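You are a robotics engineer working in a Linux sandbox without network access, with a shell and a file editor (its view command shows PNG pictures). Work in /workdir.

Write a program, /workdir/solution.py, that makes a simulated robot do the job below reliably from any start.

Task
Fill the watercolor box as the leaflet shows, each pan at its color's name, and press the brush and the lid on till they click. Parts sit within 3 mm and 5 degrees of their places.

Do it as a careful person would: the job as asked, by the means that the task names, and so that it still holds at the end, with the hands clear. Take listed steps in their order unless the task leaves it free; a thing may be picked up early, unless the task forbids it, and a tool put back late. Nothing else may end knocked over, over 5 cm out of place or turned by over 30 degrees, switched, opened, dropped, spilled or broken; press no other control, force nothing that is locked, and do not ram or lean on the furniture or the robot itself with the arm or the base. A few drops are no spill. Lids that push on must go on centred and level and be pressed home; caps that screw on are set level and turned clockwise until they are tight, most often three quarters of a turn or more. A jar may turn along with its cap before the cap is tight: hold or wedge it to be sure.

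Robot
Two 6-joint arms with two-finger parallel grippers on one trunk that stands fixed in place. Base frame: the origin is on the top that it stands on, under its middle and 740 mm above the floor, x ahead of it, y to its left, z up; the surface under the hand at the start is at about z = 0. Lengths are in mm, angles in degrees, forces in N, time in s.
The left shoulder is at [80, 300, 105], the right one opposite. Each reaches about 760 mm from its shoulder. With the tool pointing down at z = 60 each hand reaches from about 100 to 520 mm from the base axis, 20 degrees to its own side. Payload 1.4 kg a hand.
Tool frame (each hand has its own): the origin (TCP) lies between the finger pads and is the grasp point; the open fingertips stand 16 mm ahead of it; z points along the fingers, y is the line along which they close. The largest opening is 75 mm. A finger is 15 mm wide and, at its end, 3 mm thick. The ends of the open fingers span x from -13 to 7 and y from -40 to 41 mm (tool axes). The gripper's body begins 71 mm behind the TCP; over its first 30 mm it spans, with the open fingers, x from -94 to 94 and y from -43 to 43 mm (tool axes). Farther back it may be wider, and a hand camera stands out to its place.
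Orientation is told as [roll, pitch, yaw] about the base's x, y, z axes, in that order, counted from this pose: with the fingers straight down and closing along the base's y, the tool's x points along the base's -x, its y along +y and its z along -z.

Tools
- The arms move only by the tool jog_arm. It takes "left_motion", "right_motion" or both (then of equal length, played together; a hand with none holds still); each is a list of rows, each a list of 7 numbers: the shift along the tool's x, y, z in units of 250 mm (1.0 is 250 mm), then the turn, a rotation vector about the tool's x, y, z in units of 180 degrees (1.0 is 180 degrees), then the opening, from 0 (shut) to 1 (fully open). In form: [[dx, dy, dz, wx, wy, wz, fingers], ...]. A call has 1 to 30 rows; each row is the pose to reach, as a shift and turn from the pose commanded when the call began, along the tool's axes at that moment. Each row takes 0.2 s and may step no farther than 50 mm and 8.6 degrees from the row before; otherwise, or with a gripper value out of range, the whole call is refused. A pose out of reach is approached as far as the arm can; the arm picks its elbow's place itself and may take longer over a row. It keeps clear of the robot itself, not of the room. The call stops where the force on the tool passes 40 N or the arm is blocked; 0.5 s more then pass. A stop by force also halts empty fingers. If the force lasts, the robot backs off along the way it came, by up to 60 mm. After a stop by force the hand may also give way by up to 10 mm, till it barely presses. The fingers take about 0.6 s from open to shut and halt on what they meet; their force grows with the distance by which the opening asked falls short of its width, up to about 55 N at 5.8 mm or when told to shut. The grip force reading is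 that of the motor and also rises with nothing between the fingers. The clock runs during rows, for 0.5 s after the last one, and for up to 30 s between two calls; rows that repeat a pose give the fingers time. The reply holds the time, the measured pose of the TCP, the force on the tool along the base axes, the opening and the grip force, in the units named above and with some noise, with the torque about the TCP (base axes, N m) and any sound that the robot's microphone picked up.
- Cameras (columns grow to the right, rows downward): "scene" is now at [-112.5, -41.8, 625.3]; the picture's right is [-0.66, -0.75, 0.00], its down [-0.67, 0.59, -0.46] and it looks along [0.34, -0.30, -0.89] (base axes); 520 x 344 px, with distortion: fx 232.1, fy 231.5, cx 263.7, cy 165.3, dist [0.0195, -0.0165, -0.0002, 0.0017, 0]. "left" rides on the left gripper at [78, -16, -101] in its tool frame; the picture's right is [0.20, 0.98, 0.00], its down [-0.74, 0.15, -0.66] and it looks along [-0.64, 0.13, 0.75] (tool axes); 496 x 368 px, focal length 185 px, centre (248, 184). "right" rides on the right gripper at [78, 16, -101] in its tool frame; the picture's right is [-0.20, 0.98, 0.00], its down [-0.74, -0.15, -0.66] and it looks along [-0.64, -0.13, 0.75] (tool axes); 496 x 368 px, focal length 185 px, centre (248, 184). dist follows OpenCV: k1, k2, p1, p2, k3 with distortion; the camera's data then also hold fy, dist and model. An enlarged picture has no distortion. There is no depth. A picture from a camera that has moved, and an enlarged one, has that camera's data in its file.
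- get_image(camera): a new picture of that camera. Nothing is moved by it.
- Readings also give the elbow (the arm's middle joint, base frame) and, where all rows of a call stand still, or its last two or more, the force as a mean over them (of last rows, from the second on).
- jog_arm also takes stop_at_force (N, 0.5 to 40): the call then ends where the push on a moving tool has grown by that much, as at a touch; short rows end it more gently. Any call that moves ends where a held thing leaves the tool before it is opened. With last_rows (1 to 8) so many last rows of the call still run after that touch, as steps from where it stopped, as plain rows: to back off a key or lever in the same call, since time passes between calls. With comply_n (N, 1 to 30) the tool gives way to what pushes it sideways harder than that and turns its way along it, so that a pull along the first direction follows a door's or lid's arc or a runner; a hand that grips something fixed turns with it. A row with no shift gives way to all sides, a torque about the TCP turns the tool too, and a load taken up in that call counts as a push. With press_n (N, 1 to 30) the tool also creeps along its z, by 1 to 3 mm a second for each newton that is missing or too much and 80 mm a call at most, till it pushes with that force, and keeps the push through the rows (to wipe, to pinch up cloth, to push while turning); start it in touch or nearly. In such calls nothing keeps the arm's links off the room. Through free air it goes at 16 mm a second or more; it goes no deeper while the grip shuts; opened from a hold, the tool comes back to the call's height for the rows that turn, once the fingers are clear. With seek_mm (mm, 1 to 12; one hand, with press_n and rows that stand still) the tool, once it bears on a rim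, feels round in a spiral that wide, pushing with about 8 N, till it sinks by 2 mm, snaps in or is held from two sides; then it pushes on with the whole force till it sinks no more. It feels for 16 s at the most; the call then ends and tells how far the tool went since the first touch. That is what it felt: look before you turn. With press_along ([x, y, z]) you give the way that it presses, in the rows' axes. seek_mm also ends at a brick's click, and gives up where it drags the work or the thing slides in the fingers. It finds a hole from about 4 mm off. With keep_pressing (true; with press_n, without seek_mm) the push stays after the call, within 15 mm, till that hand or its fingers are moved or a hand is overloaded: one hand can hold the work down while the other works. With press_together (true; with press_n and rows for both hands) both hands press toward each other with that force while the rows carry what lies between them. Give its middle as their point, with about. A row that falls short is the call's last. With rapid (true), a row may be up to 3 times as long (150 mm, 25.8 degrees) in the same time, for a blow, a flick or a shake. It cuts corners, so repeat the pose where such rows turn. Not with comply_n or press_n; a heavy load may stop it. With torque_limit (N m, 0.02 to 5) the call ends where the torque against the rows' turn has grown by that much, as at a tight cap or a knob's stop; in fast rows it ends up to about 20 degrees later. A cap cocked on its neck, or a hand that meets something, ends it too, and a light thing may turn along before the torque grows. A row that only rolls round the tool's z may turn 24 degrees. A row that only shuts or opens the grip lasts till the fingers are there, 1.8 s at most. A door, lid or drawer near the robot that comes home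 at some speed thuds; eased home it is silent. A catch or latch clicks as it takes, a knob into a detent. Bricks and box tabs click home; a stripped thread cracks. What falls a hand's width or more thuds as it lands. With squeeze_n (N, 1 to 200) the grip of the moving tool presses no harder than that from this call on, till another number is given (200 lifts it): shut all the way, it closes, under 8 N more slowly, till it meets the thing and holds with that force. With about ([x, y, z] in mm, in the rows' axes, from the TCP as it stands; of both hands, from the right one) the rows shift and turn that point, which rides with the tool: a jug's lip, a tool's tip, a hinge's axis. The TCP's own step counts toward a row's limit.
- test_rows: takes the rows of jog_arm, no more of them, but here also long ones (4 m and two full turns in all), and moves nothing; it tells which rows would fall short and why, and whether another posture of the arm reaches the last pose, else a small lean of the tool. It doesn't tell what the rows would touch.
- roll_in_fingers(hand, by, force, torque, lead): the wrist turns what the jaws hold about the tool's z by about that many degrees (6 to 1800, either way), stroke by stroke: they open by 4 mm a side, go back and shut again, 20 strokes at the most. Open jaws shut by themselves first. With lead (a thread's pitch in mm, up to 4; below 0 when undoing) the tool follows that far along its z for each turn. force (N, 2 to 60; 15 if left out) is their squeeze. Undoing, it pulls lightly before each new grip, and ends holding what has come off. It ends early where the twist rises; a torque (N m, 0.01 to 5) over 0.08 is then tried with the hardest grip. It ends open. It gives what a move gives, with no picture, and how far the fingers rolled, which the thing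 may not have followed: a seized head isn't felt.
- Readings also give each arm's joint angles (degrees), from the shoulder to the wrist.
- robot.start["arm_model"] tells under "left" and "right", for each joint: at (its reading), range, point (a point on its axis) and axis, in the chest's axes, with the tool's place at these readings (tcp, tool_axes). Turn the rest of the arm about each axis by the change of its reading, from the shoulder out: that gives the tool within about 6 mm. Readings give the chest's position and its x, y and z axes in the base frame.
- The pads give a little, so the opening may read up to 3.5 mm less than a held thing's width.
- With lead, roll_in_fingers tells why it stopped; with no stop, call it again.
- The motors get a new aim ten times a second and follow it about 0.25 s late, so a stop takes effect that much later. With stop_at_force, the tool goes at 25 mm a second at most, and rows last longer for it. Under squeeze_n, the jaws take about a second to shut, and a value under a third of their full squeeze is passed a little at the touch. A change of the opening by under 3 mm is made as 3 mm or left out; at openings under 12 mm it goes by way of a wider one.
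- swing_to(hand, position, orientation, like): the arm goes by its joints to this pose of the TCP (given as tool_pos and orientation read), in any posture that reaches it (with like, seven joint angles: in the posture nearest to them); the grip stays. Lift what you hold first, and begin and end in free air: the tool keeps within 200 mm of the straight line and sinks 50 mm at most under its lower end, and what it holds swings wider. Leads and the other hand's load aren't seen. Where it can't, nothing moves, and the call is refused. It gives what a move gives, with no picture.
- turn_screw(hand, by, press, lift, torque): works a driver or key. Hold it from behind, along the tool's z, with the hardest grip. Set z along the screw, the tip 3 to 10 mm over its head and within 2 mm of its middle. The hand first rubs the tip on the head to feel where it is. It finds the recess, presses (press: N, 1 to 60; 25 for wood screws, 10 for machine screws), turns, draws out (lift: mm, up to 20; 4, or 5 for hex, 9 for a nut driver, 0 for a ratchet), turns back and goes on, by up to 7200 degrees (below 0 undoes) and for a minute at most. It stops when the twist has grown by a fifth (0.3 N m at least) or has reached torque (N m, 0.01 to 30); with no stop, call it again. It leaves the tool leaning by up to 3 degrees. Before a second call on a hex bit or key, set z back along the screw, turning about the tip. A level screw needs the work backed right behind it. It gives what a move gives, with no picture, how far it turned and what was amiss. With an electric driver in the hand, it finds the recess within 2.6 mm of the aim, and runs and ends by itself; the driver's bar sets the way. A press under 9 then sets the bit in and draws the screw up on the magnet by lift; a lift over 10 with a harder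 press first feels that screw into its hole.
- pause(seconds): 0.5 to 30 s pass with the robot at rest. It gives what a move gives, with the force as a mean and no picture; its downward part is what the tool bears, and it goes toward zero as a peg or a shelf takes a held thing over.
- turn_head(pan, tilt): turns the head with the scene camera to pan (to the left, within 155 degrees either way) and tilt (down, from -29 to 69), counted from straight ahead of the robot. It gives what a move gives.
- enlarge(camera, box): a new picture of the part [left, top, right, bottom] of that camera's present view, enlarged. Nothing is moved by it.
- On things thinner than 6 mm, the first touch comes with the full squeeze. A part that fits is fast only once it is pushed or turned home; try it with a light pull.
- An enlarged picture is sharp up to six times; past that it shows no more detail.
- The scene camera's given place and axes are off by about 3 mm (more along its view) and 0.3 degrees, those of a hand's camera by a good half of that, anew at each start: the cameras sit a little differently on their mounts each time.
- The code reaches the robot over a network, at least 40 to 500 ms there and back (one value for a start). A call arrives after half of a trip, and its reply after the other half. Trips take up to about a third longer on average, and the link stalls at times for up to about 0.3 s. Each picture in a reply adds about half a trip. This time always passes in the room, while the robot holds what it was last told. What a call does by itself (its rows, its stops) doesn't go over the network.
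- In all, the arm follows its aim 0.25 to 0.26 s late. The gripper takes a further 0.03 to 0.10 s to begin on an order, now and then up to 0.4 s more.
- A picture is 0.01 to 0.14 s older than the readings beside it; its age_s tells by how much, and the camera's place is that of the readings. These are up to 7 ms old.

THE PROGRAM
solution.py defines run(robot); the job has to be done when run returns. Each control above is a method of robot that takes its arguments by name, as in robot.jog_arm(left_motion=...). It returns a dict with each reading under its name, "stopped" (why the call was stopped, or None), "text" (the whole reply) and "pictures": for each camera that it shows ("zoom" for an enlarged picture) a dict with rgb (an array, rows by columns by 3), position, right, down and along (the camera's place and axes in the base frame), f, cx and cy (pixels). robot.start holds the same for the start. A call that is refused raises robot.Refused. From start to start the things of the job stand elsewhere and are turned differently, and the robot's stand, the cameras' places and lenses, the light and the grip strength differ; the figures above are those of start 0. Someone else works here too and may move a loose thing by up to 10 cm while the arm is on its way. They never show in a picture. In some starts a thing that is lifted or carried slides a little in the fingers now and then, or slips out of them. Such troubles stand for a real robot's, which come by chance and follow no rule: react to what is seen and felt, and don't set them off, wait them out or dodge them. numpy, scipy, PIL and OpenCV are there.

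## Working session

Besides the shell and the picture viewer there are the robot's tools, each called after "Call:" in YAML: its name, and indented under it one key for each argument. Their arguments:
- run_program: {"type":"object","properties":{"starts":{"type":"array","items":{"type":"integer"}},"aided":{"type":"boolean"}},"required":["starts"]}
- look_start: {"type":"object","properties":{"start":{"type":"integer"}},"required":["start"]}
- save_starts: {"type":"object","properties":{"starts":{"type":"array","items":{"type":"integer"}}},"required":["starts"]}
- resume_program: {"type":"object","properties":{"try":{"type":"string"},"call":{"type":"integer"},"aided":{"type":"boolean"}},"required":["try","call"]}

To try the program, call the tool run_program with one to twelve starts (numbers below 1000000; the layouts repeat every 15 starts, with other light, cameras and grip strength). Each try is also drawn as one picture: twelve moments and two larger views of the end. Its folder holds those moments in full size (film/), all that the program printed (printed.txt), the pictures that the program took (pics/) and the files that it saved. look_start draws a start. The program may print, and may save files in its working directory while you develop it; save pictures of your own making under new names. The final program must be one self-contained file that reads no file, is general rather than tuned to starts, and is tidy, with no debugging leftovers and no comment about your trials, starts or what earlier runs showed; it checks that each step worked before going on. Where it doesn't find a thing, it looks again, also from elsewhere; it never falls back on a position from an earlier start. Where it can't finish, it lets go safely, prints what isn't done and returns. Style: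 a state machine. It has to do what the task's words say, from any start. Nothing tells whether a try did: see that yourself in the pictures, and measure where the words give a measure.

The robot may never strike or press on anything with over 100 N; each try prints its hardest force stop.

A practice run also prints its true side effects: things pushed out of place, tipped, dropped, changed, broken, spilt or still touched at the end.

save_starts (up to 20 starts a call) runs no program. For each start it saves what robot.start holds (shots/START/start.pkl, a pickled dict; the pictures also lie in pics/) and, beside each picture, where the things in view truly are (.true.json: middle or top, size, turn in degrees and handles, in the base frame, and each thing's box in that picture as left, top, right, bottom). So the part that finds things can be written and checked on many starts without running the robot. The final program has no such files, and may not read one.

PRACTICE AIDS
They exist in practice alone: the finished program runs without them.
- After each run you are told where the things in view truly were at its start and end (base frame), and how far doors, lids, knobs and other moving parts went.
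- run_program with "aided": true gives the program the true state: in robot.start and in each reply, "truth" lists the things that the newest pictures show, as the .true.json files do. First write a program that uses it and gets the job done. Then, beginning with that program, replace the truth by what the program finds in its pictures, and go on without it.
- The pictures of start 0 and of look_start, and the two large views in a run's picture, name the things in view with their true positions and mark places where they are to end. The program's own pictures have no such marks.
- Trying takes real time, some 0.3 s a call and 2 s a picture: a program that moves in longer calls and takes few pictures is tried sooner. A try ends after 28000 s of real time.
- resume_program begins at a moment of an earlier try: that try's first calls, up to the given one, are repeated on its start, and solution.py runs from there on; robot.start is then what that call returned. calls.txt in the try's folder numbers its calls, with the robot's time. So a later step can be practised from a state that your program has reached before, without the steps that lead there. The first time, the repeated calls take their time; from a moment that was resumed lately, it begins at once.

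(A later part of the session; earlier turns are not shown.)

```bash
cd /workdir; cat src/p2_pictures.py src/p3_things.py
```

```text
# ---------------------------------------------------------------------------------------------
# Pictures
# ---------------------------------------------------------------------------------------------

class View:
    """A picture without distortion, with its lens and the pose that was read for its camera."""

    def __init__(self, rgb, lens, camera):
        self.rgb = rgb
        self.focal, self.middle = lens[0], np.array(lens[1:], float)
        self.camera = camera
        self.size = np.array(rgb.shape[1::-1])
        self.layers = {}

    @classmethod
    def of(cls, picture):
        axes = np.array([picture["right"], picture["down"], picture["along"]], float).T
        camera = shift(*picture["position"])
        camera[:3, :3] = Rotation.from_matrix(axes).as_matrix()
        rgb, lens = np.ascontiguousarray(picture["rgb"]), [picture[k] for k in ("f", "cx", "cy")]
        if picture.get("dist") is not None:
            ideal = np.array([[lens[0], 0, lens[1] - 0.5], [0, lens[0], lens[2] - 0.5], [0, 0, 1]])
            real = ideal.copy()
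            real[1, 1] = picture.get("fy", lens[0])
            rgb = cv2.undistort(rgb, real, np.array(picture["dist"], float), None, ideal)
        return cls(rgb, lens, camera)

    @classmethod
    def joined(cls, views):
        """One picture from overlapping enlargements of the same view."""
        focal = views[0].focal
        low = np.min([-v.middle * focal / v.focal for v in views], 0)
        high = np.max([(v.size - v.middle) * focal / v.focal for v in views], 0)
        size = tuple(int(n) for n in high - low)
        total, weights = np.zeros(size[::-1] + (3,), np.float32), np.zeros(size[::-1], np.float32)
        for view in views:
            scale = focal / view.focal
            offset = (0.5 - view.middle) * scale - low - 0.5
            warp = np.array([[scale, 0, offset[0]], [0, scale, offset[1]]])
            ramps = [np.minimum(np.arange(n), np.arange(n)[::-1]) + 0.01 for n in view.size]
            weight = cv2.warpAffine(np.outer(ramps[1], ramps[0]).astype(np.float32), warp, size)
            total += weight[..., None] * cv2.warpAffine(
                view.rgb, warp, size, flags=cv2.INTER_CUBIC, borderMode=cv2.BORDER_REPLICATE)
            weights += weight
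        rgb = total / np.maximum(weights, 1e-9)[..., None]
        return cls(np.clip(rgb + 0.5, 0, 255).astype(np.uint8), (focal, *-low), views[0].camera)

    def pixels(self, points):
        """Where points, given in the camera's frame, show."""
        return self.middle + self.focal * points[..., :2] / np.maximum(points[..., 2:], 1.0)

    def show(self, points):
        """Where points, given in the base frame, show."""
        return self.pixels(carry(inverse(self.camera), points))

    def holds(self, pixels, border=0.0):
        return ((pixels >= border) & (pixels <= self.size - border)).all(-1)

    def on_level(self, pixels, z):
        """The points at height z that show at these pixels."""
        rays = (np.asarray(pixels, float) - self.middle) / self.focal
        rays = np.concatenate([rays, np.ones(rays.shape[:-1] + (1,))], -1) @ self.camera[:3, :3].T
        eye = self.camera[:3, 3]
        return eye + rays * (z - eye[2]) / np.minimum(rays[..., 2:], -1e-3)

    def layer(self, kind, blur=0.8):
        """The picture with even noise: all of its "colour", or one channel for "white" or "red"."""
        if (kind, blur) not in self.layers:
            roots = np.sqrt(self.rgb.astype(np.float32) + 5)
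            red, green, blue = cv2.split(roots)
            image = {"colour": roots, "red": red - green,
                     "white": np.minimum(np.minimum(red, green), blue)}[kind]
            self.layers[kind, blur] = cv2.GaussianBlur(image, (0, 0), blur)
        return self.layers[kind, blur]


def rise(layer, difference):
    """How much an edge stands out; in colour it may rise or fall."""
    return np.sqrt((difference ** 2).mean(-1)) if layer == "colour" else difference


def sample(image, pixels):
    """The image's values at an array of pixels of any shape."""
    where = (np.clip(pixels, -1e4, 1e4).reshape(-1, 2) - 0.5).astype(np.float32)
    count = len(where)
    where = np.pad(where, ((0, -count % 512 or 512), (0, 0))).reshape(-1, 512, 2)
    values = cv2.remap(image, where, None, cv2.INTER_LINEAR, borderMode=cv2.BORDER_REPLICATE)
    return values.reshape((-1,) + image.shape[2:])[:count].reshape(
        pixels.shape[:-1] + image.shape[2:])


def robot_mask(view, arms, margin=12.0):
    """Where the robot itself may show in a picture of the head camera."""
    mask = np.zeros(view.rgb.shape[:2], np.uint8)
    groups = [arm.balls() for arm in arms] + [(POLE_BALLS[:, :3], POLE_BALLS[:, 3])]
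    rays = np.random.default_rng(0).normal(size=(60, 3))
    rays /= np.linalg.norm(rays, axis=1, keepdims=True)
    for middles, radii in groups:
        for middle, radius in zip(carry(inverse(view.camera), middles), radii):
            skin = middle + rays * (radius + margin)
            skin = skin[skin[:, 2] > 30]
            if len(skin) > 2:
                cv2.fillConvexPoly(mask, cv2.convexHull(view.pixels(skin).astype(np.int32)), 1)
    return mask


def placed(points, places):
    """The points of a level thing at each of several places (x, y, yaw)."""
    poses = turn(Z, places[:, 2])
    poses[:, :2, 3] = places[:, :2]
    return carry(poses, points)


def climb(score, place, step, rounds=7):
    """The best place (x, y, yaw) near the given one, by ever finer steps, and its score."""
    moves = grid(*[(-1, -0.5, 0, 0.5, 1)] * 3) * step
    for i in range(rounds):
        places = place + moves * 0.55 ** i
        scores = score(places)
        place = places[scores.argmax()]
    return place, float(scores.max())


# ---------------------------------------------------------------------------------------------
# The leaflet's stand, the one tall thing that the arms have to get round
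# ---------------------------------------------------------------------------------------------

LEAFLET_WIDTH, LEAFLET_HEIGHT, LEAFLET_LEAN = 420.0, 297.0, 30.0
LEAFLET_SHEET = turn(X, 90 - LEAFLET_LEAN)  # x along its foot, y up the sheet, z out of its face


def leaflet_points(inset):
    """Points along the sheet's four edges, moved inward by inset."""
    steps = np.linspace(0.03, 0.97, 16)
    xs, ys = (steps - 0.5) * LEAFLET_WIDTH, steps * LEAFLET_HEIGHT
    side = LEAFLET_WIDTH / 2 - inset
    return carry(LEAFLET_SHEET, np.vstack([
        grid(xs, (inset, LEAFLET_HEIGHT - inset), (0,)), grid((-side, side), ys, (0,))]))


def find_leaflet(views, masks):
    """The pose of the sheet's foot: where its outline parts bright paper from darker things."""
    face = carry(LEAFLET_SHEET, grid(np.linspace(-190, 190, 9), np.linspace(20, 277, 7), (0,)))
    papers = []
    for view, mask in zip(views, masks):
        rgb = cv2.GaussianBlur(view.rgb.astype(np.float32), (0, 0), 0.7)
        table = table_colour(view, mask)
        paper = np.clip(((rgb / table).min(2) - 1.05) / 0.2, 0, 1).astype(np.float32)
        papers.append((view, paper, 1 - mask.astype(np.float32)))

    def scorer(inset):
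        def score(places):
            total = 0
            inner, outer, middle = (placed(points, places) for points in
                                    (leaflet_points(inset), leaflet_points(-inset), face))
            for view, paper, free in papers:
                pixels = [view.show(points) for points in (inner, outer, middle)]
                seen = [sample(free, p) * view.holds(p) for p in pixels]
                values = [sample(paper, p) for p in pixels]
                total = total + (seen[0] * seen[1] * (1.5 * values[0] - values[1] - 0.5)).mean(1)
                total = total + (seen[2] * (values[2] - 0.5)).mean(1)
            return total / len(papers)
        return score

    places = grid(np.arange(200, 901, 25), np.arange(-700, 701, 25), np.arange(-180, 180, 8))
    facing = np.radians(places[:, 2] - 90)
    places = places[places[:, 0] * np.cos(facing) + places[:, 1] * np.sin(facing) < 60]
    scores = np.concatenate([scorer(18)(part) for part in np.array_split(places, 30)])
    best = [climb(scorer(6), climb(scorer(14), place, (16, 16, 5), 3)[0], (8, 8, 2), 4)
            for place in places[np.argsort(-scores)[:12]]]
    place, score = max(best, key=lambda found: found[1])
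    return flat(*place), score


def table_colour(view, mask):
    """The colour of the bare top in front of the robot."""
    pixels = view.show(grid(np.arange(60, 560, 20), np.arange(-240, 241, 20), (0,)))
    pixels = pixels[view.holds(pixels) & (sample(mask, pixels) == 0)]
    return np.median(sample(view.rgb, pixels), 0).astype(np.float32)


# ---------------------------------------------------------------------------------------------
# The things of the job
# ---------------------------------------------------------------------------------------------

DECK, FLOOR = 13.8, 8.2  # heights of the tray's deck and of its pockets' floors
PAN_COLUMNS, PAN_ROW = np.arange(-102.0, 15.0, 29.0), 31.0
BAR_ROWS = {1: 54.5, -1: -61.85}  # where the labels show each colour as a bar
POCKETS = {"pan": (25.2, 37.2), "vial": 21.1, "cup": 39.1, "dish": (45.2, 45.2)}
CLIP_COLUMNS = (-66.0, -6.0)
BRUSH_AXIS = 17.0  # height of the brush's axis on its rest
LID_TOP = 42.0
WARM_ROW = ("yellow", "orange", "red", "pink", "purple")
COOL_ROW = ("blue", "teal", "green", "brown", "black")
COLOURS = WARM_ROW + COOL_ROW


def block(size, at=(0, 0, 0), rounding=0.0):
    """A box (pose, half size, radius of its upright edges) that stands on the point at."""
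    return shift(at[0], at[1], at[2] + size[2] / 2), np.array(size) / 2, rounding


BLOCKS = {
    "pan": [block((24, 36, 14))],
    "vial": [block((20, 20, 30), rounding=10)],
    "cup": [block((38, 38, 28), rounding=19)],
    "dish": [block((44, 44, 18))],
    "brush": [block((150, 10, 10), (0, 0, -5))],
    "rest": [block((88, 26, 4))] + [block((10, 24, 17), (x, 0, 0)) for x in (-34, 34)],
    "lid": [block((261, 141, LID_TOP)), block((64, 12, 18), (0, 0, LID_TOP))],
    "tray": [block((262, 142, DECK))] + [block((8, 16, 28), (x, 0, 0)) for x in CLIP_COLUMNS]
    + [block((4, 14, 25), (x, 0, 0)) for x in (-114.5, 42.5)],
    "leaflet": [(LEAFLET_SHEET @ shift(0, LEAFLET_HEIGHT / 2, -3),
                 np.array([LEAFLET_WIDTH / 2, LEAFLET_HEIGHT / 2, 3]), 0.0),
                block((420, 190, 3), (0, 95, 0)), block((240, 130, 90), (0, 122, 0)),
                block((240, 55, 180), (0, 135, 0))],
}


@dataclass
class Thing:
    name: str
    kind: str
    pose: np.ndarray = None  # where it was last seen, if anywhere
    seat: np.ndarray = None  # its place in the tray's frame
    done: bool = False
    tries: int = 0


def job_parts():
    """The parts in the order of the leaflet's steps."""
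    parts = []
    for row, y in ((WARM_ROW, PAN_ROW), (COOL_ROW, -PAN_ROW)):
        # The pans beside the clips go in first, while the fingers have room at their long sides.
        parts += [Thing(row[i], "pan", seat=shift(PAN_COLUMNS[i], y, FLOOR))
                  for i in (1, 3, 0, 2, 4)]
    return parts + [Thing("vial", "vial", seat=shift(53, 35, FLOOR)),
                    Thing("dish", "dish", seat=shift(96, -30, FLOOR)),
                    Thing("cup", "cup", seat=shift(99, 31, FLOOR)),
                    Thing("brush", "brush", seat=shift(-36, 0, 22)),
                    Thing("lid", "lid", seat=shift(0, 0, FLOOR))]


def twins(kind):
    """The turns after which a thing of this kind looks and serves the same."""
    if kind == "brush":
        return turn(X, np.arange(-60, 61, 15))
    return turn(Z, np.arange(0, 360, {"pan": 180, "lid": 180, "dish": 90}.get(kind, 15)))


@dataclass
class Grip:
    tool: np.ndarray  # the tool's pose in the thing's frame
    width: float
    cost: float


def grips(kind):
    """The ways to hold a thing. The tool leans about its closing line only, to reach far."""
    # The tool's turn, the width there, the fingertips' height and their shifts along the side.
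    sides = {
        "pan": [(0, 36, 7.3, (0, 5, -5)), (90, 24, 7.3, (0, 6, -6))],
        "vial": [(0, 20, 8, (0,))],
        "cup": [(0, 38, 12, (0,))],
        "dish": [(0, 44, 8, (0, 8))],
        "brush": [(yaw, 10, -5, (0, 10, -10)) for yaw in (0, 180)],
        "lid": [(0, 12, LID_TOP + 4, (0, 12))],
    }[kind]
    found = []
    for yaw, width, height, offsets in sides:
        for offset, lean in itertools.product(offsets, (0, 10, -10, 20, -20, 25, 30, -30, 35)):
            tip = shift(-offset, 0, height + 5.5 * np.sin(np.radians(abs(lean))))
            tool = turn(Z, yaw) @ tip @ turn(Y, -lean) @ DOWN @ shift(z=-FINGER_REACH)
            found.append(Grip(tool, width, (lean / 15) ** 2 + abs(offset) / 4))
    return found


def gaps(middles, radii, blocks):
    """The least distance from each ball to any of the blocks (pose, half size, rounding)."""
    least = np.full(middles.shape[:-1], 1e3)
    for pose, half, rounding in blocks:
        over = abs(carry(inverse(pose), middles)) - half
        beside = over[..., :2] + rounding
        beside = (np.linalg.norm(np.maximum(beside, 0), axis=-1)
                  + np.minimum(beside.max(-1), 0) - rounding)
        both = np.stack([beside, over[..., 2]], -1)
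        least = np.minimum(least, np.linalg.norm(np.maximum(both, 0), axis=-1)
                           + np.minimum(both.max(-1), 0))
    return least - radii


def blocks_of(kind, pose):
    return [(pose @ local, half, rounding) for local, half, rounding in BLOCKS[kind]]
```

```bash
cd /workdir; cat src/p4_outlines.py
```

```text
# ---------------------------------------------------------------------------------------------
# Outlines: points on the edges of a thing, and how to fit them to a picture
# ---------------------------------------------------------------------------------------------

# The columns of an outline. Seen along ALONG, the brighter side of an edge is its left one. An
# edge shows from where FACING points, or always if that is nil. With a RADIUS, the point lies on
# the axis of a round part whose contour runs that far to its left.
POINT, ALONG, FACING, RADIUS = slice(0, 3), slice(3, 6), slice(6, 9), 9


def line(start, end, step, facing=(0, 0, 0), radius=(0, 0)):
    start, end = np.array(start, float), np.array(end, float)
    length = np.linalg.norm(end - start)
    count = max(1, round(length / step))
    shares = (np.arange(count)[:, None] + 0.5) / count
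    return np.hstack([start + (end - start) * shares,
                      np.tile(np.r_[(end - start) / length, facing], (count, 1)),
                      radius[0] + (radius[1] - radius[0]) * shares])


def loop(size, at, step, bright="inside", shows="all"):
    """A level rectangle, or a circle if size is a number; shows: "all", "near" or "far"."""
    if np.ndim(size):
        corners = np.array([(1, 1), (-1, 1), (-1, -1), (1, -1)]) * size / 2
    else:
        angles = np.linspace(0, 2 * np.pi, round(np.pi * size / step), endpoint=False)
        corners = np.c_[np.cos(angles), np.sin(angles)] * size / 2 / np.cos(angles[1] / 2)
    corners = np.c_[corners, np.zeros(len(corners))] + at
    sides = []
    for start, end in zip(corners, np.roll(corners, -1, 0)):
        outward = np.cross(end - start, (0, 0, 1)) / np.linalg.norm(end - start)
        ends = (start, end) if bright == "inside" else (end, start)
        sides.append(line(*ends, step, outward * {"all": 0, "near": 1, "far": -1}[shows]))
    return np.vstack(sides)


def contour(start, end, radius, step, bright="inside"):
    """The two sides of a round part, with its radii at both ends."""
    radius = np.array(radius) * (-1 if bright == "inside" else 1)
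    return np.vstack([line(start, end, step, radius=radius),
                      line(end, start, step, radius=radius[::-1])])


def tray_outline(parts=()):
    """The tray with its labels and pockets, and with the pans that are in it."""
    edges = [loop((262, 142), (0, 0, 7.3), 4.5, "outside", "far"),
             loop((262, 142), (0, 0, 2.3), 4.5, "outside", "near")]
    for side in (1, -1):
        edges.append(loop((145.3, 12.35), (-44.05, side * 58.18, DECK), 3.6))
        edges += [loop((22.8, 2.53), (x, BAR_ROWS[side], DECK), 4.6, "outside") for x in PAN_COLUMNS]
    for part in parts or job_parts():
        at = part.seat[:2, 3]
        if part.kind in POCKETS and not part.done:
            edges += [loop(POCKETS[part.kind], (*at, DECK), 4.5, "outside"),
                      loop(POCKETS[part.kind], (*at, FLOOR), 6, shows="far")]
        elif part.kind == "pan":
            edges += [loop((24.3, 36.3), (*at, FLOOR + 14), 7, shows="far"),
                      loop((20.8, 32.8), (*at, FLOOR + 14), 7, "outside")]
    return np.vstack(edges)


def finger_outline(width):
    """The fingertips in the tool's frame, as the hand's camera sees them."""
    edges = []
    for side in (1, -1):
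        corners = np.array([(-19.1, 0, -0.7), (-5, 0, 15.3), (5.7, 0, 15.3), (5.7, 2.6, 15.3),
                            (6, 5.5, -1.7)])[::side]
        corners[:, 1] = side * (corners[:, 1] + width / 2)
        edges += [line(start, end, 1.3) for start, end in zip(corners, corners[1:])]
    return np.vstack(edges)


def pan_outline(step):
    return np.vstack([loop((24.15, 36.15), (0, 0, 14), step, shows="far"),
                      loop((21, 33), (0, 0, 14.2), step, "outside"),
                      loop((24.15, 36.15), (0, 0, 12.85), step, shows="near"),
                      loop((24, 36), (0, 0, 6.2), step, "outside", "near")])


def brush_outline():
    """The red part of the handle; the bristles point along x."""
    return np.vstack([contour((-74, 0, 0), (-60, 0, 0), (3.5, 4.9), 2),
                      contour((-60, 0, 0), (39, 0, 0), (4.9, 4.8), 2),
                      line((-74.5, 2, 0), (-74.5, -2, 0), 0.7),
                      line((39.5, -2, 4), (39.5, 2, 4), 0.7)])


OUTLINES = {
    "tray": tray_outline(),
    "pan": pan_outline(1.5),
    "vial": np.vstack([loop(17, (0, 0, 30), 1.3), loop(17, (0, 0, 22), 1.3, shows="near"),
                       loop(20, (0, 0, 1.5), 1.5, shows="near"),
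                       contour((0, 0, 2), (0, 0, 19), (10, 10), 1.5),
                       contour((0, 0, 23), (0, 0, 29), (8.5, 8.5), 1.5)]),
    "cup": np.vstack([loop(38, (0, 0, 28), 2), loop(32.9, (0, 0, 28), 2),
                      loop(38, (0, 0, 1.2), 2, shows="near"),
                      contour((0, 0, 3), (0, 0, 26), (19, 19), 2)]),
    "dish": np.vstack([loop((44, 44), (0, 0, 18), 2), loop(35.9, (0, 0, 18), 2.5),
                       loop((44, 44), (0, 0, 2.1), 2, shows="near")]),
    "brush": brush_outline(),
    "lid": np.vstack([loop((64, 12), (0, 0, 59), 2, "outside", "far"),
                      loop((64, 12), (0, 0, LID_TOP), 2, "outside", "near")]),
}
LAYERS = {"tray": "white", "pan": "white", "vial": "colour", "cup": "colour", "dish": "colour",
          "brush": "red", "lid": "white"}


def edge_points(outline, eye):
    """Where an outline's points lie as seen from the eye, and which of them face it."""
    rays = outline[:, POINT] - eye[..., None, :]
    rays = rays / np.linalg.norm(rays, axis=-1, keepdims=True)
    points = outline[:, POINT] + np.zeros_like(rays)
    if outline[:, RADIUS].any():
        left = np.cross(outline[:, ALONG], rays)
        left /= np.linalg.norm(left, axis=-1, keepdims=True) + 1e-9
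        points = points + left * outline[:, RADIUS, None]
    facing = outline[:, FACING]
    return points, (-(rays * facing).sum(-1) > 0.12) | ~facing.any(1)


def hidden(eye, points, balls, blocks):
    """Which points lie behind one of the balls (middles, radii) or blocks."""
    rays = points - eye
    covered = np.zeros(len(points), bool)
    if balls is not None:
        middles, radii = balls[0] - eye, balls[1]
        lengths = np.linalg.norm(rays, axis=1, keepdims=True)
        depths = rays / lengths @ middles.T
        covered = (((middles ** 2).sum(1) - depths ** 2 < radii ** 2)
                   & (depths > 0) & (depths < lengths + radii)).any(1)
    for pose, half, _ in blocks:
        start, steps = carry(inverse(pose), eye), rays @ pose[:3, :3] + 1e-9
        walls = np.stack([(-half - 1 - start) / steps, (half + 1 - start) / steps])
        enter, leave = walls.min(0).max(1), walls.max(0).min(1)
        covered |= (enter < leave) & (enter < 1) & (leave > 0)
    return covered


def edge_offsets(view, layer, pixels, across, reach):
    """How far across (in pixels) the nearest rise of the layer lies, and how strong it is."""
    blur = max(0.7, round(reach / 3) / 2)
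    spacing = max(0.5, blur / 1.5)
    steps = np.arange(-np.ceil(reach / spacing) - 2, np.ceil(reach / spacing) + 3) * spacing
    along = np.c_[-across[:, 1], across[:, 0]]
    lines = pixels[:, None] + across[:, None] * steps[:, None]
    profile = sum(sample(view.layer(layer, blur), lines + along[:, None] * aside)
                  for aside in (-1.2, 0, 1.2)) / 3
    rises = rise(layer, profile[:, 2:] - profile[:, :-2])
    before, here, after = rises[:, :-2], rises[:, 1:-1], rises[:, 2:]
    peaks = np.where((here > before) & (here >= after) & (here > 0.1), here, 0)
    best = np.arange(len(pixels)), (peaks * np.exp(-(steps[2:-2] / reach) ** 2)).argmax(1)
    bend = np.minimum(before[best] - 2 * here[best] + after[best], -1e-6)
    offsets = steps[2:-2][best[1]] + spacing * (before[best] - after[best]) / bend / 2
    return np.where(peaks[best] > 0, offsets, 0), np.minimum(peaks[best], 1)


@dataclass
class Fit:
    pose: np.ndarray
    share: float  # of the edges in sight, how many were found in their place
    count: int  # how many were in sight
    spread: np.ndarray  # the pose's standard deviations


def fit_outline(views, outline, guess, spread, reach, cover=(None, ()), layer="white"):
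    """The pose near the guess at which the outline lies on the pictures' edges.

    spread is the doubt in the guess, in the thing's own axes; reach is how far off, in mm, its
    edges may show; cover holds the balls and blocks that may stand in the way.
    """
    pose, prior = guess, np.diag(1 / np.array(spread, float) ** 2)
    eye = views[0].camera[:3, 3]
    for i, span in enumerate(np.geomspace(max(reach, 0.7), 0.7, 3 + int(reach ** 0.6))):
        points, shown = edge_points(outline, carry(inverse(pose), eye))
        if i % 3 == 0:
            free = ~hidden(eye, carry(pose, points), *cover)
        table = []
        for view in views:
            local = inverse(view.camera) @ pose
            seen = carry(local, points)
            use = shown & free & view.holds(view.pixels(seen), 3) & (seen[:, 2] > 30)
            if not use.any():
                continue
            seen, pixels = seen[use], view.pixels(seen[use])
            along = view.pixels(seen + outline[use, ALONG] @ local[:3, :3].T * 0.1) - pixels
            across = np.c_[along[:, 1], -along[:, 0]] / np.hypot(*along.T)[:, None]
            scales = view.focal / seen[:, 2]
            window = max(span * np.median(scales), 1.5)
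            offsets, strengths = edge_offsets(view, layer, pixels, across, window)
            slopes = np.c_[across, -(across * seen[:, :2]).sum(1) / seen[:, 2]] @ local[:3, :3]
            table.append(np.c_[slopes, np.radians(np.cross(points[use], slopes)), offsets / scales,
                               strengths, window / scales, np.maximum(0.7 / scales, 0.35)])
        if not table:
            return Fit(guess, 0.0, 0, np.array(spread, float))
        table = np.vstack(table)
        slopes, (offsets, strengths, windows, leeway) = table[:, :6], table[:, 6:].T
        motion, moved = np.zeros(6), motion_of(inverse(guess) @ pose)
        for tightness in (1, 0.6, 0.4, 0.3, 0.3):
            misses = (offsets - slopes @ motion) / (tightness * windows)
            weights = strengths / (1 + misses ** 2) ** 2 / (0.4 * windows) ** 2
            knowledge = slopes.T @ (slopes * weights[:, None]) + prior
            motion = np.linalg.solve(knowledge, slopes.T @ (weights * offsets) - prior @ moved)
        pose = pose @ nudge(motion)
    found = (abs(offsets - slopes @ motion) < leeway) & (strengths > 0.15)
    return Fit(pose, float(found.mean()), len(found), np.sqrt(np.diag(inverse(knowledge))))


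def outline_contrast(view, outline, places, blur, layer="white"):
    """For each place (x, y, yaw) of a level thing, how well its edges show in the picture."""
    poses = turn(Z, places[:, 2])
    poses[:, :2, 3] = places[:, :2]
    local = inverse(view.camera) @ poses
    eyes = -(local[:, None, :3, 3] @ local[:, :3, :3])[:, 0]
    points, shown = edge_points(outline, eyes)
    pixels = view.pixels(carry(local, points))
    along = view.pixels(carry(local, points + outline[:, ALONG])) - pixels
    across = along[..., ::-1] * (1, -1) * 1.2 * blur / np.linalg.norm(along, axis=-1)[..., None]
    image = view.layer(layer, blur)
    rises = rise(layer, sample(image, pixels + across) - sample(image, pixels - across))
    return (np.clip(rises, -1, 1) * shown * view.holds(pixels)).sum(1) / shown.sum(1)
```

```bash
cd /workdir; cat src/p5_arm.py src/p6_planner.py
```

```text
# ---------------------------------------------------------------------------------------------
# The arms
# ---------------------------------------------------------------------------------------------

class Trouble(Exception):
    """A step did not work."""


# The doubt in an arm's errors: its base's shift and tilt, its joints' offsets, and how far they
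# give for each N m of weight.
ERROR_SPREADS = np.array([8, 8, 6, 1, 1.3] + [1.5, 1.5, 1.5, 2.5, 2, 3] + [0.1, 0.2, 0.6, 1.2])
LINK_MASSES = ((1.2, (0, 0, 132)), (1.0, (-55, 0, 125)), (0.45, (0, 0, 55)), (0.4, (0, 0, 10)),
               (0.6, (8, 0, 80)))


def weight_torques(hand, joints):
    """The torques that the arm's own weight puts on the second to the fifth joint."""
    frames = joint_frames(hand, joints)
    torques, mass, moment = [], 0.0, 0.0
    for i in range(5, 0, -1):
        link_mass, middle = LINK_MASSES[i - 1]
        mass += link_mass
        moment = moment + link_mass * (frames[i] @ (*middle, 1))
        lever, axis = moment - mass * frames[i][..., 3], frames[i][..., JOINT_AXES[i]]
        torques.append((lever[..., 0] * axis[..., 1] - lever[..., 1] * axis[..., 0]) * 0.00981)
    return np.stack(torques[:0:-1], -1)


class Arm:
    """An arm with a model of how far its readings are off. Poses are true, postures are read."""

    def __init__(self, robot, hand):
        self.robot, self.hand = robot, hand
        self.errors, self.knowledge = np.zeros(len(ERROR_SPREADS)), np.diag(ERROR_SPREADS ** -2)
        self.looks = 0
        self.opening = OPENING  # as last asked for
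        self.note(robot.start)
        self.told_mount = inverse(self.read_pose) @ View.of(robot.start["pictures"][hand]).camera
        self.mount = self.told_mount

    def find_fingertips(self, view):
        """Correct the camera's mount by where the fingertips show in one of its pictures."""
        view.camera = self.mount
        fit = fit_outline([view], finger_outline(self.width), np.eye(4), [2] * 3 + [0.01] * 3, 4)
        if fit.share > 0.75:
            self.mount = inverse(fit.pose) @ self.mount
        return fit.share > 0.75

    def note(self, reply):
        turned = Rotation.from_euler("xyz", reply[self.hand + "_orientation"], degrees=True)
        self.read_pose = nudge([*reply[self.hand + "_tool_pos"], *turned.as_rotvec(True)]) @ DOWN
        self.joints = joints_for(self.hand, self.read_pose)
        self.width = float(reply[self.hand + "_width"])
        self.force = np.array(reply[self.hand + "_ft_force"], float)

    def slips(self, joints, errors):
        """The true place of the base, and by how much the joints differ from their readings."""
        base = arm_base(self.hand)
        offsets = errors[5:11] + np.zeros(np.shape(joints))
        offsets[..., 1:5] += errors[11:] * weight_torques(self.hand, joints)
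        return base @ nudge([*errors[:5], 0]) @ inverse(base), offsets

    def frames(self, joints, errors=None):
        base, offsets = self.slips(joints, self.errors if errors is None else errors)
        return [base @ frame for frame in joint_frames(self.hand, joints + offsets)]

    @property
    def pose(self):
        return self.frames(self.joints)[-1]

    def balls(self):
        return body_balls(self.frames(self.joints), hand_balls(self.hand, round(self.width)))

    def posture_for(self, pose):
        base, _ = self.slips(self.joints, self.errors)
        true = joints_for(self.hand, inverse(base) @ pose)
        return true - self.slips(true - self.errors[5:11], self.errors)[1]

    def learn(self, seen, expected, spread):
        """Improve the model from a thing that seems to be at seen and is known to be at expected.

        Returns where the thing seems to be by the new model.
        """
        held = inverse(self.pose) @ seen
        root = np.linalg.cholesky(self.knowledge).T

        def misfit(errors):
            off = motion_of(inverse(expected) @ self.frames(self.joints, errors)[-1] @ held)
            return np.r_[off / spread, root @ (errors - self.errors)]

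        found = least_squares(misfit, self.errors, method="lm")
        self.errors, self.knowledge = found.x, found.jac.T @ found.jac
        self.looks += 1
        return self.pose @ held

    def look(self, point=None, zoom=1.0):
        """A picture of the hand camera; with a zoom, of the part around a point."""
        if zoom == 1:
            picture = self.robot.get_image(camera=self.hand)["pictures"][self.hand]
        else:
            whole = View.of(self.robot.start["pictures"][self.hand])
            whole.camera, half = self.pose @ self.mount, whole.size / zoom / 2
            middle = np.clip(whole.show(point), half, whole.size - half)
            box = [int(round(edge)) for edge in (*(middle - half), *(middle + half))]
            picture = self.robot.enlarge(camera=self.hand, box=box)["pictures"]["zoom"]
        view = View.of(picture)
        self.read_pose = view.camera @ inverse(self.told_mount)
        self.joints = joints_for(self.hand, self.read_pose)
        view.camera = self.pose @ self.mount
        return view

    def play(self, poses, opening=None, **options):
        """Send one row for each of these read poses. Returns the last reply."""
        self.opening = self.opening if opening is None else float(np.clip(opening, 0, OPENING))
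        start = self.read_pose
        for first in range(0, len(poses), 20):
            part = poses[first:first + 20]
            rows = [[*(motion_of(inverse(start) @ pose) / ((250,) * 3 + (180,) * 3)).tolist(),
                     self.opening / OPENING] for pose in part]
            reply = self.robot.jog_arm(**{self.hand + "_motion": rows}, **options)
            self.note(reply)
            if reply["stopped"]:
                break
            start = part[-1]
        return reply

    def follow(self, postures, opening=None):
        reply = self.play(tool_pose(self.hand, postures), opening)
        if reply["stopped"]:
            raise Trouble(f"the {self.hand} arm was stopped: {reply['stopped']}")

    def trace(self, poses, opening=None, **options):
        """Go through these poses, one for each row."""
        postures = self.posture_for(np.array(poses))
        if joint_room(postures).min() < -1:
            raise Trouble(f"the {self.hand} arm does not reach there")
        return self.play(tool_pose(self.hand, postures), opening, **options)

    def slide(self, *poses, step=12.0, opening=None):
        """Go through poses nearby, on straight lines."""
        rows = []
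        for start, end in zip((self.pose, *poses), poses):
            rows += between(start, end, step)
        return self.trace(rows, opening)

    def set_fingers(self, opening, **options):
        return self.play([self.read_pose], opening, **options)


def between(start, end, step):
    """Poses on the straight way from start to end, without the first."""
    motion = motion_of(inverse(start) @ end)
    count = int(max(np.linalg.norm(motion[:3]) / step, np.linalg.norm(motion[3:]) / 4)) + 1
    return [start @ nudge(motion * (i + 1) / count) for i in range(count)]


def spaced(hand, postures):
    """Postures on the way through the given ones, near enough to each other to be rows."""
    steps = []
    for start, end in zip(postures, postures[1:]):
        fine = tool_pose(hand, np.linspace(start, end, 21))
        moves = [motion_of(inverse(a) @ b) for a, b in zip(fine, fine[1:])]
        fastest = np.linalg.norm(np.reshape(moves, (20, 2, 3)), axis=-1).max(0) * 20
        count = int(max(fastest[0] / 35, fastest[1] / 7.5, abs(end - start).max() / 7.5)) + 1
        steps.append(np.linspace(start, end, count + 1)[1:])
    return np.vstack(steps)

# ---------------------------------------------------------------------------------------------
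# Room to move
# ---------------------------------------------------------------------------------------------

TUCKED = np.array([0.0, -25.0, 110.0, 84.0, 0.0, 0.0])  # the hand high and near the arm's base
PARKED = np.array([0.0, -40.0, 90.0, 84.0, 0.0, 0.0])  # folded up over the base


@dataclass
class Room:
    """What one arm has to keep clear of, besides the table."""
    arm: Arm
    blocks: list
    balls: tuple

    def left_at(self, postures, tool_balls, margin=0.0):
        """The room that is left at each posture; below zero where it is out of reach or tight.

        The fingers need no more than the margin; the bulky parts need some more.
        """
        postures = np.asarray(postures)
        left = np.full(postures.shape[:-1], -100.0)
        reached = joint_room(postures) > 2.5
        if reached.any():
            middles, radii = body_balls(self.arm.frames(postures[reached]), tool_balls)
            middles, radii = middles[:, 2:], radii[2:]
            least = np.minimum(gaps(middles, radii, self.blocks), middles[..., 2] - radii)
            bulky = radii > 9
            others = cdist(middles[:, bulky].reshape(-1, 3), self.balls[0]) - self.balls[1]
            others = others.min(1).reshape(len(middles), -1) - radii[bulky] - 10
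            left[reached] = np.minimum((least - np.where(bulky, 6, 0)).min(1), others.min(1))
        return left - margin

    def route(self, goal, tool_balls, margin=12.0):
        """The postures of a free way from where the arm is to the goal, or None."""
        arm, start = self.arm, self.arm.joints
        ends = self.left_at([start, goal], tool_balls)
        if ends[1] < 0:
            return None

        def raised(posture, height):
            return arm.posture_for(shift(z=height) @ arm.frames(posture)[-1])

        def tucked(posture, share):
            goal = np.r_[posture[0], TUCKED[1:5], posture[5]]
            return posture + (goal - posture) * share

        ways = [[]] + [[raised(start, h), raised(goal, h)] for h in (20, 45, 80)]
        for share, height in itertools.product((0.3, 0.6, 1), (0, 30)):
            first, last = raised(start, height), raised(goal, height)
            ways += [[first, tucked(first, share), tucked(last, share), last]]
            ways += [[first, tucked((first + last) / 2, share), last]]
        for way in ways:
            if all(joint_room(posture) > 0 for posture in way):
                steps = spaced(arm.hand, [start, *way, goal])
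                fine = np.linspace(np.vstack([start, steps[:-1]]), steps, 3, endpoint=False)
                if self.left_at(fine, tool_balls).min() >= min(margin, ends.min() - 1):
                    return steps
        return None


def approach(tool, kind):
    """The poses on the way to a tool pose: clear of the neighbours, and straight over it."""
    over = shift(z=38 if kind == "lid" else 18) @ tool
    return over @ shift(z=-22), over


def load_balls(kind, held):
    """Balls that cover a thing whose pose in the tool's frame is held."""
    pose, half, _ = BLOCKS[kind][0]
    axes = [np.linspace(4 - h, h - 4, 2 + int(h / 12)) for h in half]
    middles = carry(held @ pose, grid(*axes))
    return np.c_[middles, np.full(len(middles), 4.0)]


def strain(postures):
    """A cost for postures near a joint's limit or with the arm stretched."""
    return (np.maximum(12 - joint_room(postures), 0) / 6) ** 2 + abs(postures[..., 4]) / 30


def grip_costs(room, kind, pose, play, margin):
    """For each grip and each twin of a thing at this pose: the cost of getting the hand there."""
    options, turns = grips(kind), twins(kind)
    costs = np.full((len(options), len(turns)), np.inf)
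    for width in {grip.width for grip in options}:
        chosen = [i for i, grip in enumerate(options) if grip.width == width]
        tools = pose @ turns @ np.array([options[i].tool for i in chosen])[:, None]
        balls = hand_balls(room.arm.hand, width + play)
        postures = room.arm.posture_for(np.stack([tools, *approach(tools, kind)]))
        postures[:, joint_room(postures).min(0) <= 2.5] = np.nan
        left = room.left_at(postures, balls, margin).min(0)
        cost = strain(postures).max(0) + np.maximum(4 - left, 0) / 2
        costs[chosen] = np.where(left > 0, cost, np.inf)
    return costs


def vantages(room, point, distance, rolls=(0, 40, -40, 80, -80)):
    """Postures from which the hand's camera sees a point, the easiest first."""
    arm = room.arm
    outward = np.degrees(np.arctan2(*(point[:2] - arm_base(arm.hand)[:2, 3])[::-1]))
    options = grid(rolls, (0, 15, 30, 45, 60), distance * np.array([1, 1.3, 1.7, 2.2]))
    tools = np.array([flat(*point[:2], outward, point[2]) @ turn(Y, -lean) @ turn(Z, roll) @ DOWN
                      @ shift(-30, 0, -far) for roll, lean, far in options])
    postures = arm.posture_for(tools)
    free = room.left_at(postures, hand_balls(arm.hand, OPENING), 25) > 0
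    costs = (strain(postures) + abs(options[:, 0] - rolls[0]) / 40 + options[:, 1] / 15
             + 3 * options[:, 2] / distance)
    return [postures[i] for i in np.argsort(costs) if free[i]]


def corner_first(kind, heading, rise=3.5, back=2.2, dip=2.4, push=4.0):
    """The poses, in its seat's frame, that take a part into its pocket in spite of some mm of error.

    The part dips one corner into the pocket, is pushed against the walls there and comes level.
    """
    half, rounding = BLOCKS[kind][0][1:]
    way = np.array([np.cos(np.radians(heading)), np.sin(np.radians(heading)), 0])
    if rounding:
        corner, slopes = shift(*way * rounding), way * rise / (rounding + 7)
    else:
        way = np.sign(way)
        corner, slopes = shift(*way * half), way * rise / half / 2
    axis, depth = np.degrees(np.cross((0, 0, 1), slopes)), DECK - FLOOR
    # At each stage: the share of the tilt, the shift toward the corner, the height, the rows.
    stages = [(1, -back, depth + 2.5, 1), (1, -back, depth - dip, 2), (1, -back, depth - dip, 1),
              (1, push, depth - dip, 4), (0, push, 0.5, 4), (0, 0, -2, 3)]
    steps = [np.array(stages[0][:3])]
    for *stage, rows in stages[1:]:
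        steps += list(np.linspace(steps[-1], stage, rows + 1)[1:])
    return np.array([shift(*(way * along)[:2], height) @ corner @ nudge([0, 0, 0, *axis * tilt])
                     @ inverse(corner) for tilt, along, height in steps])
```

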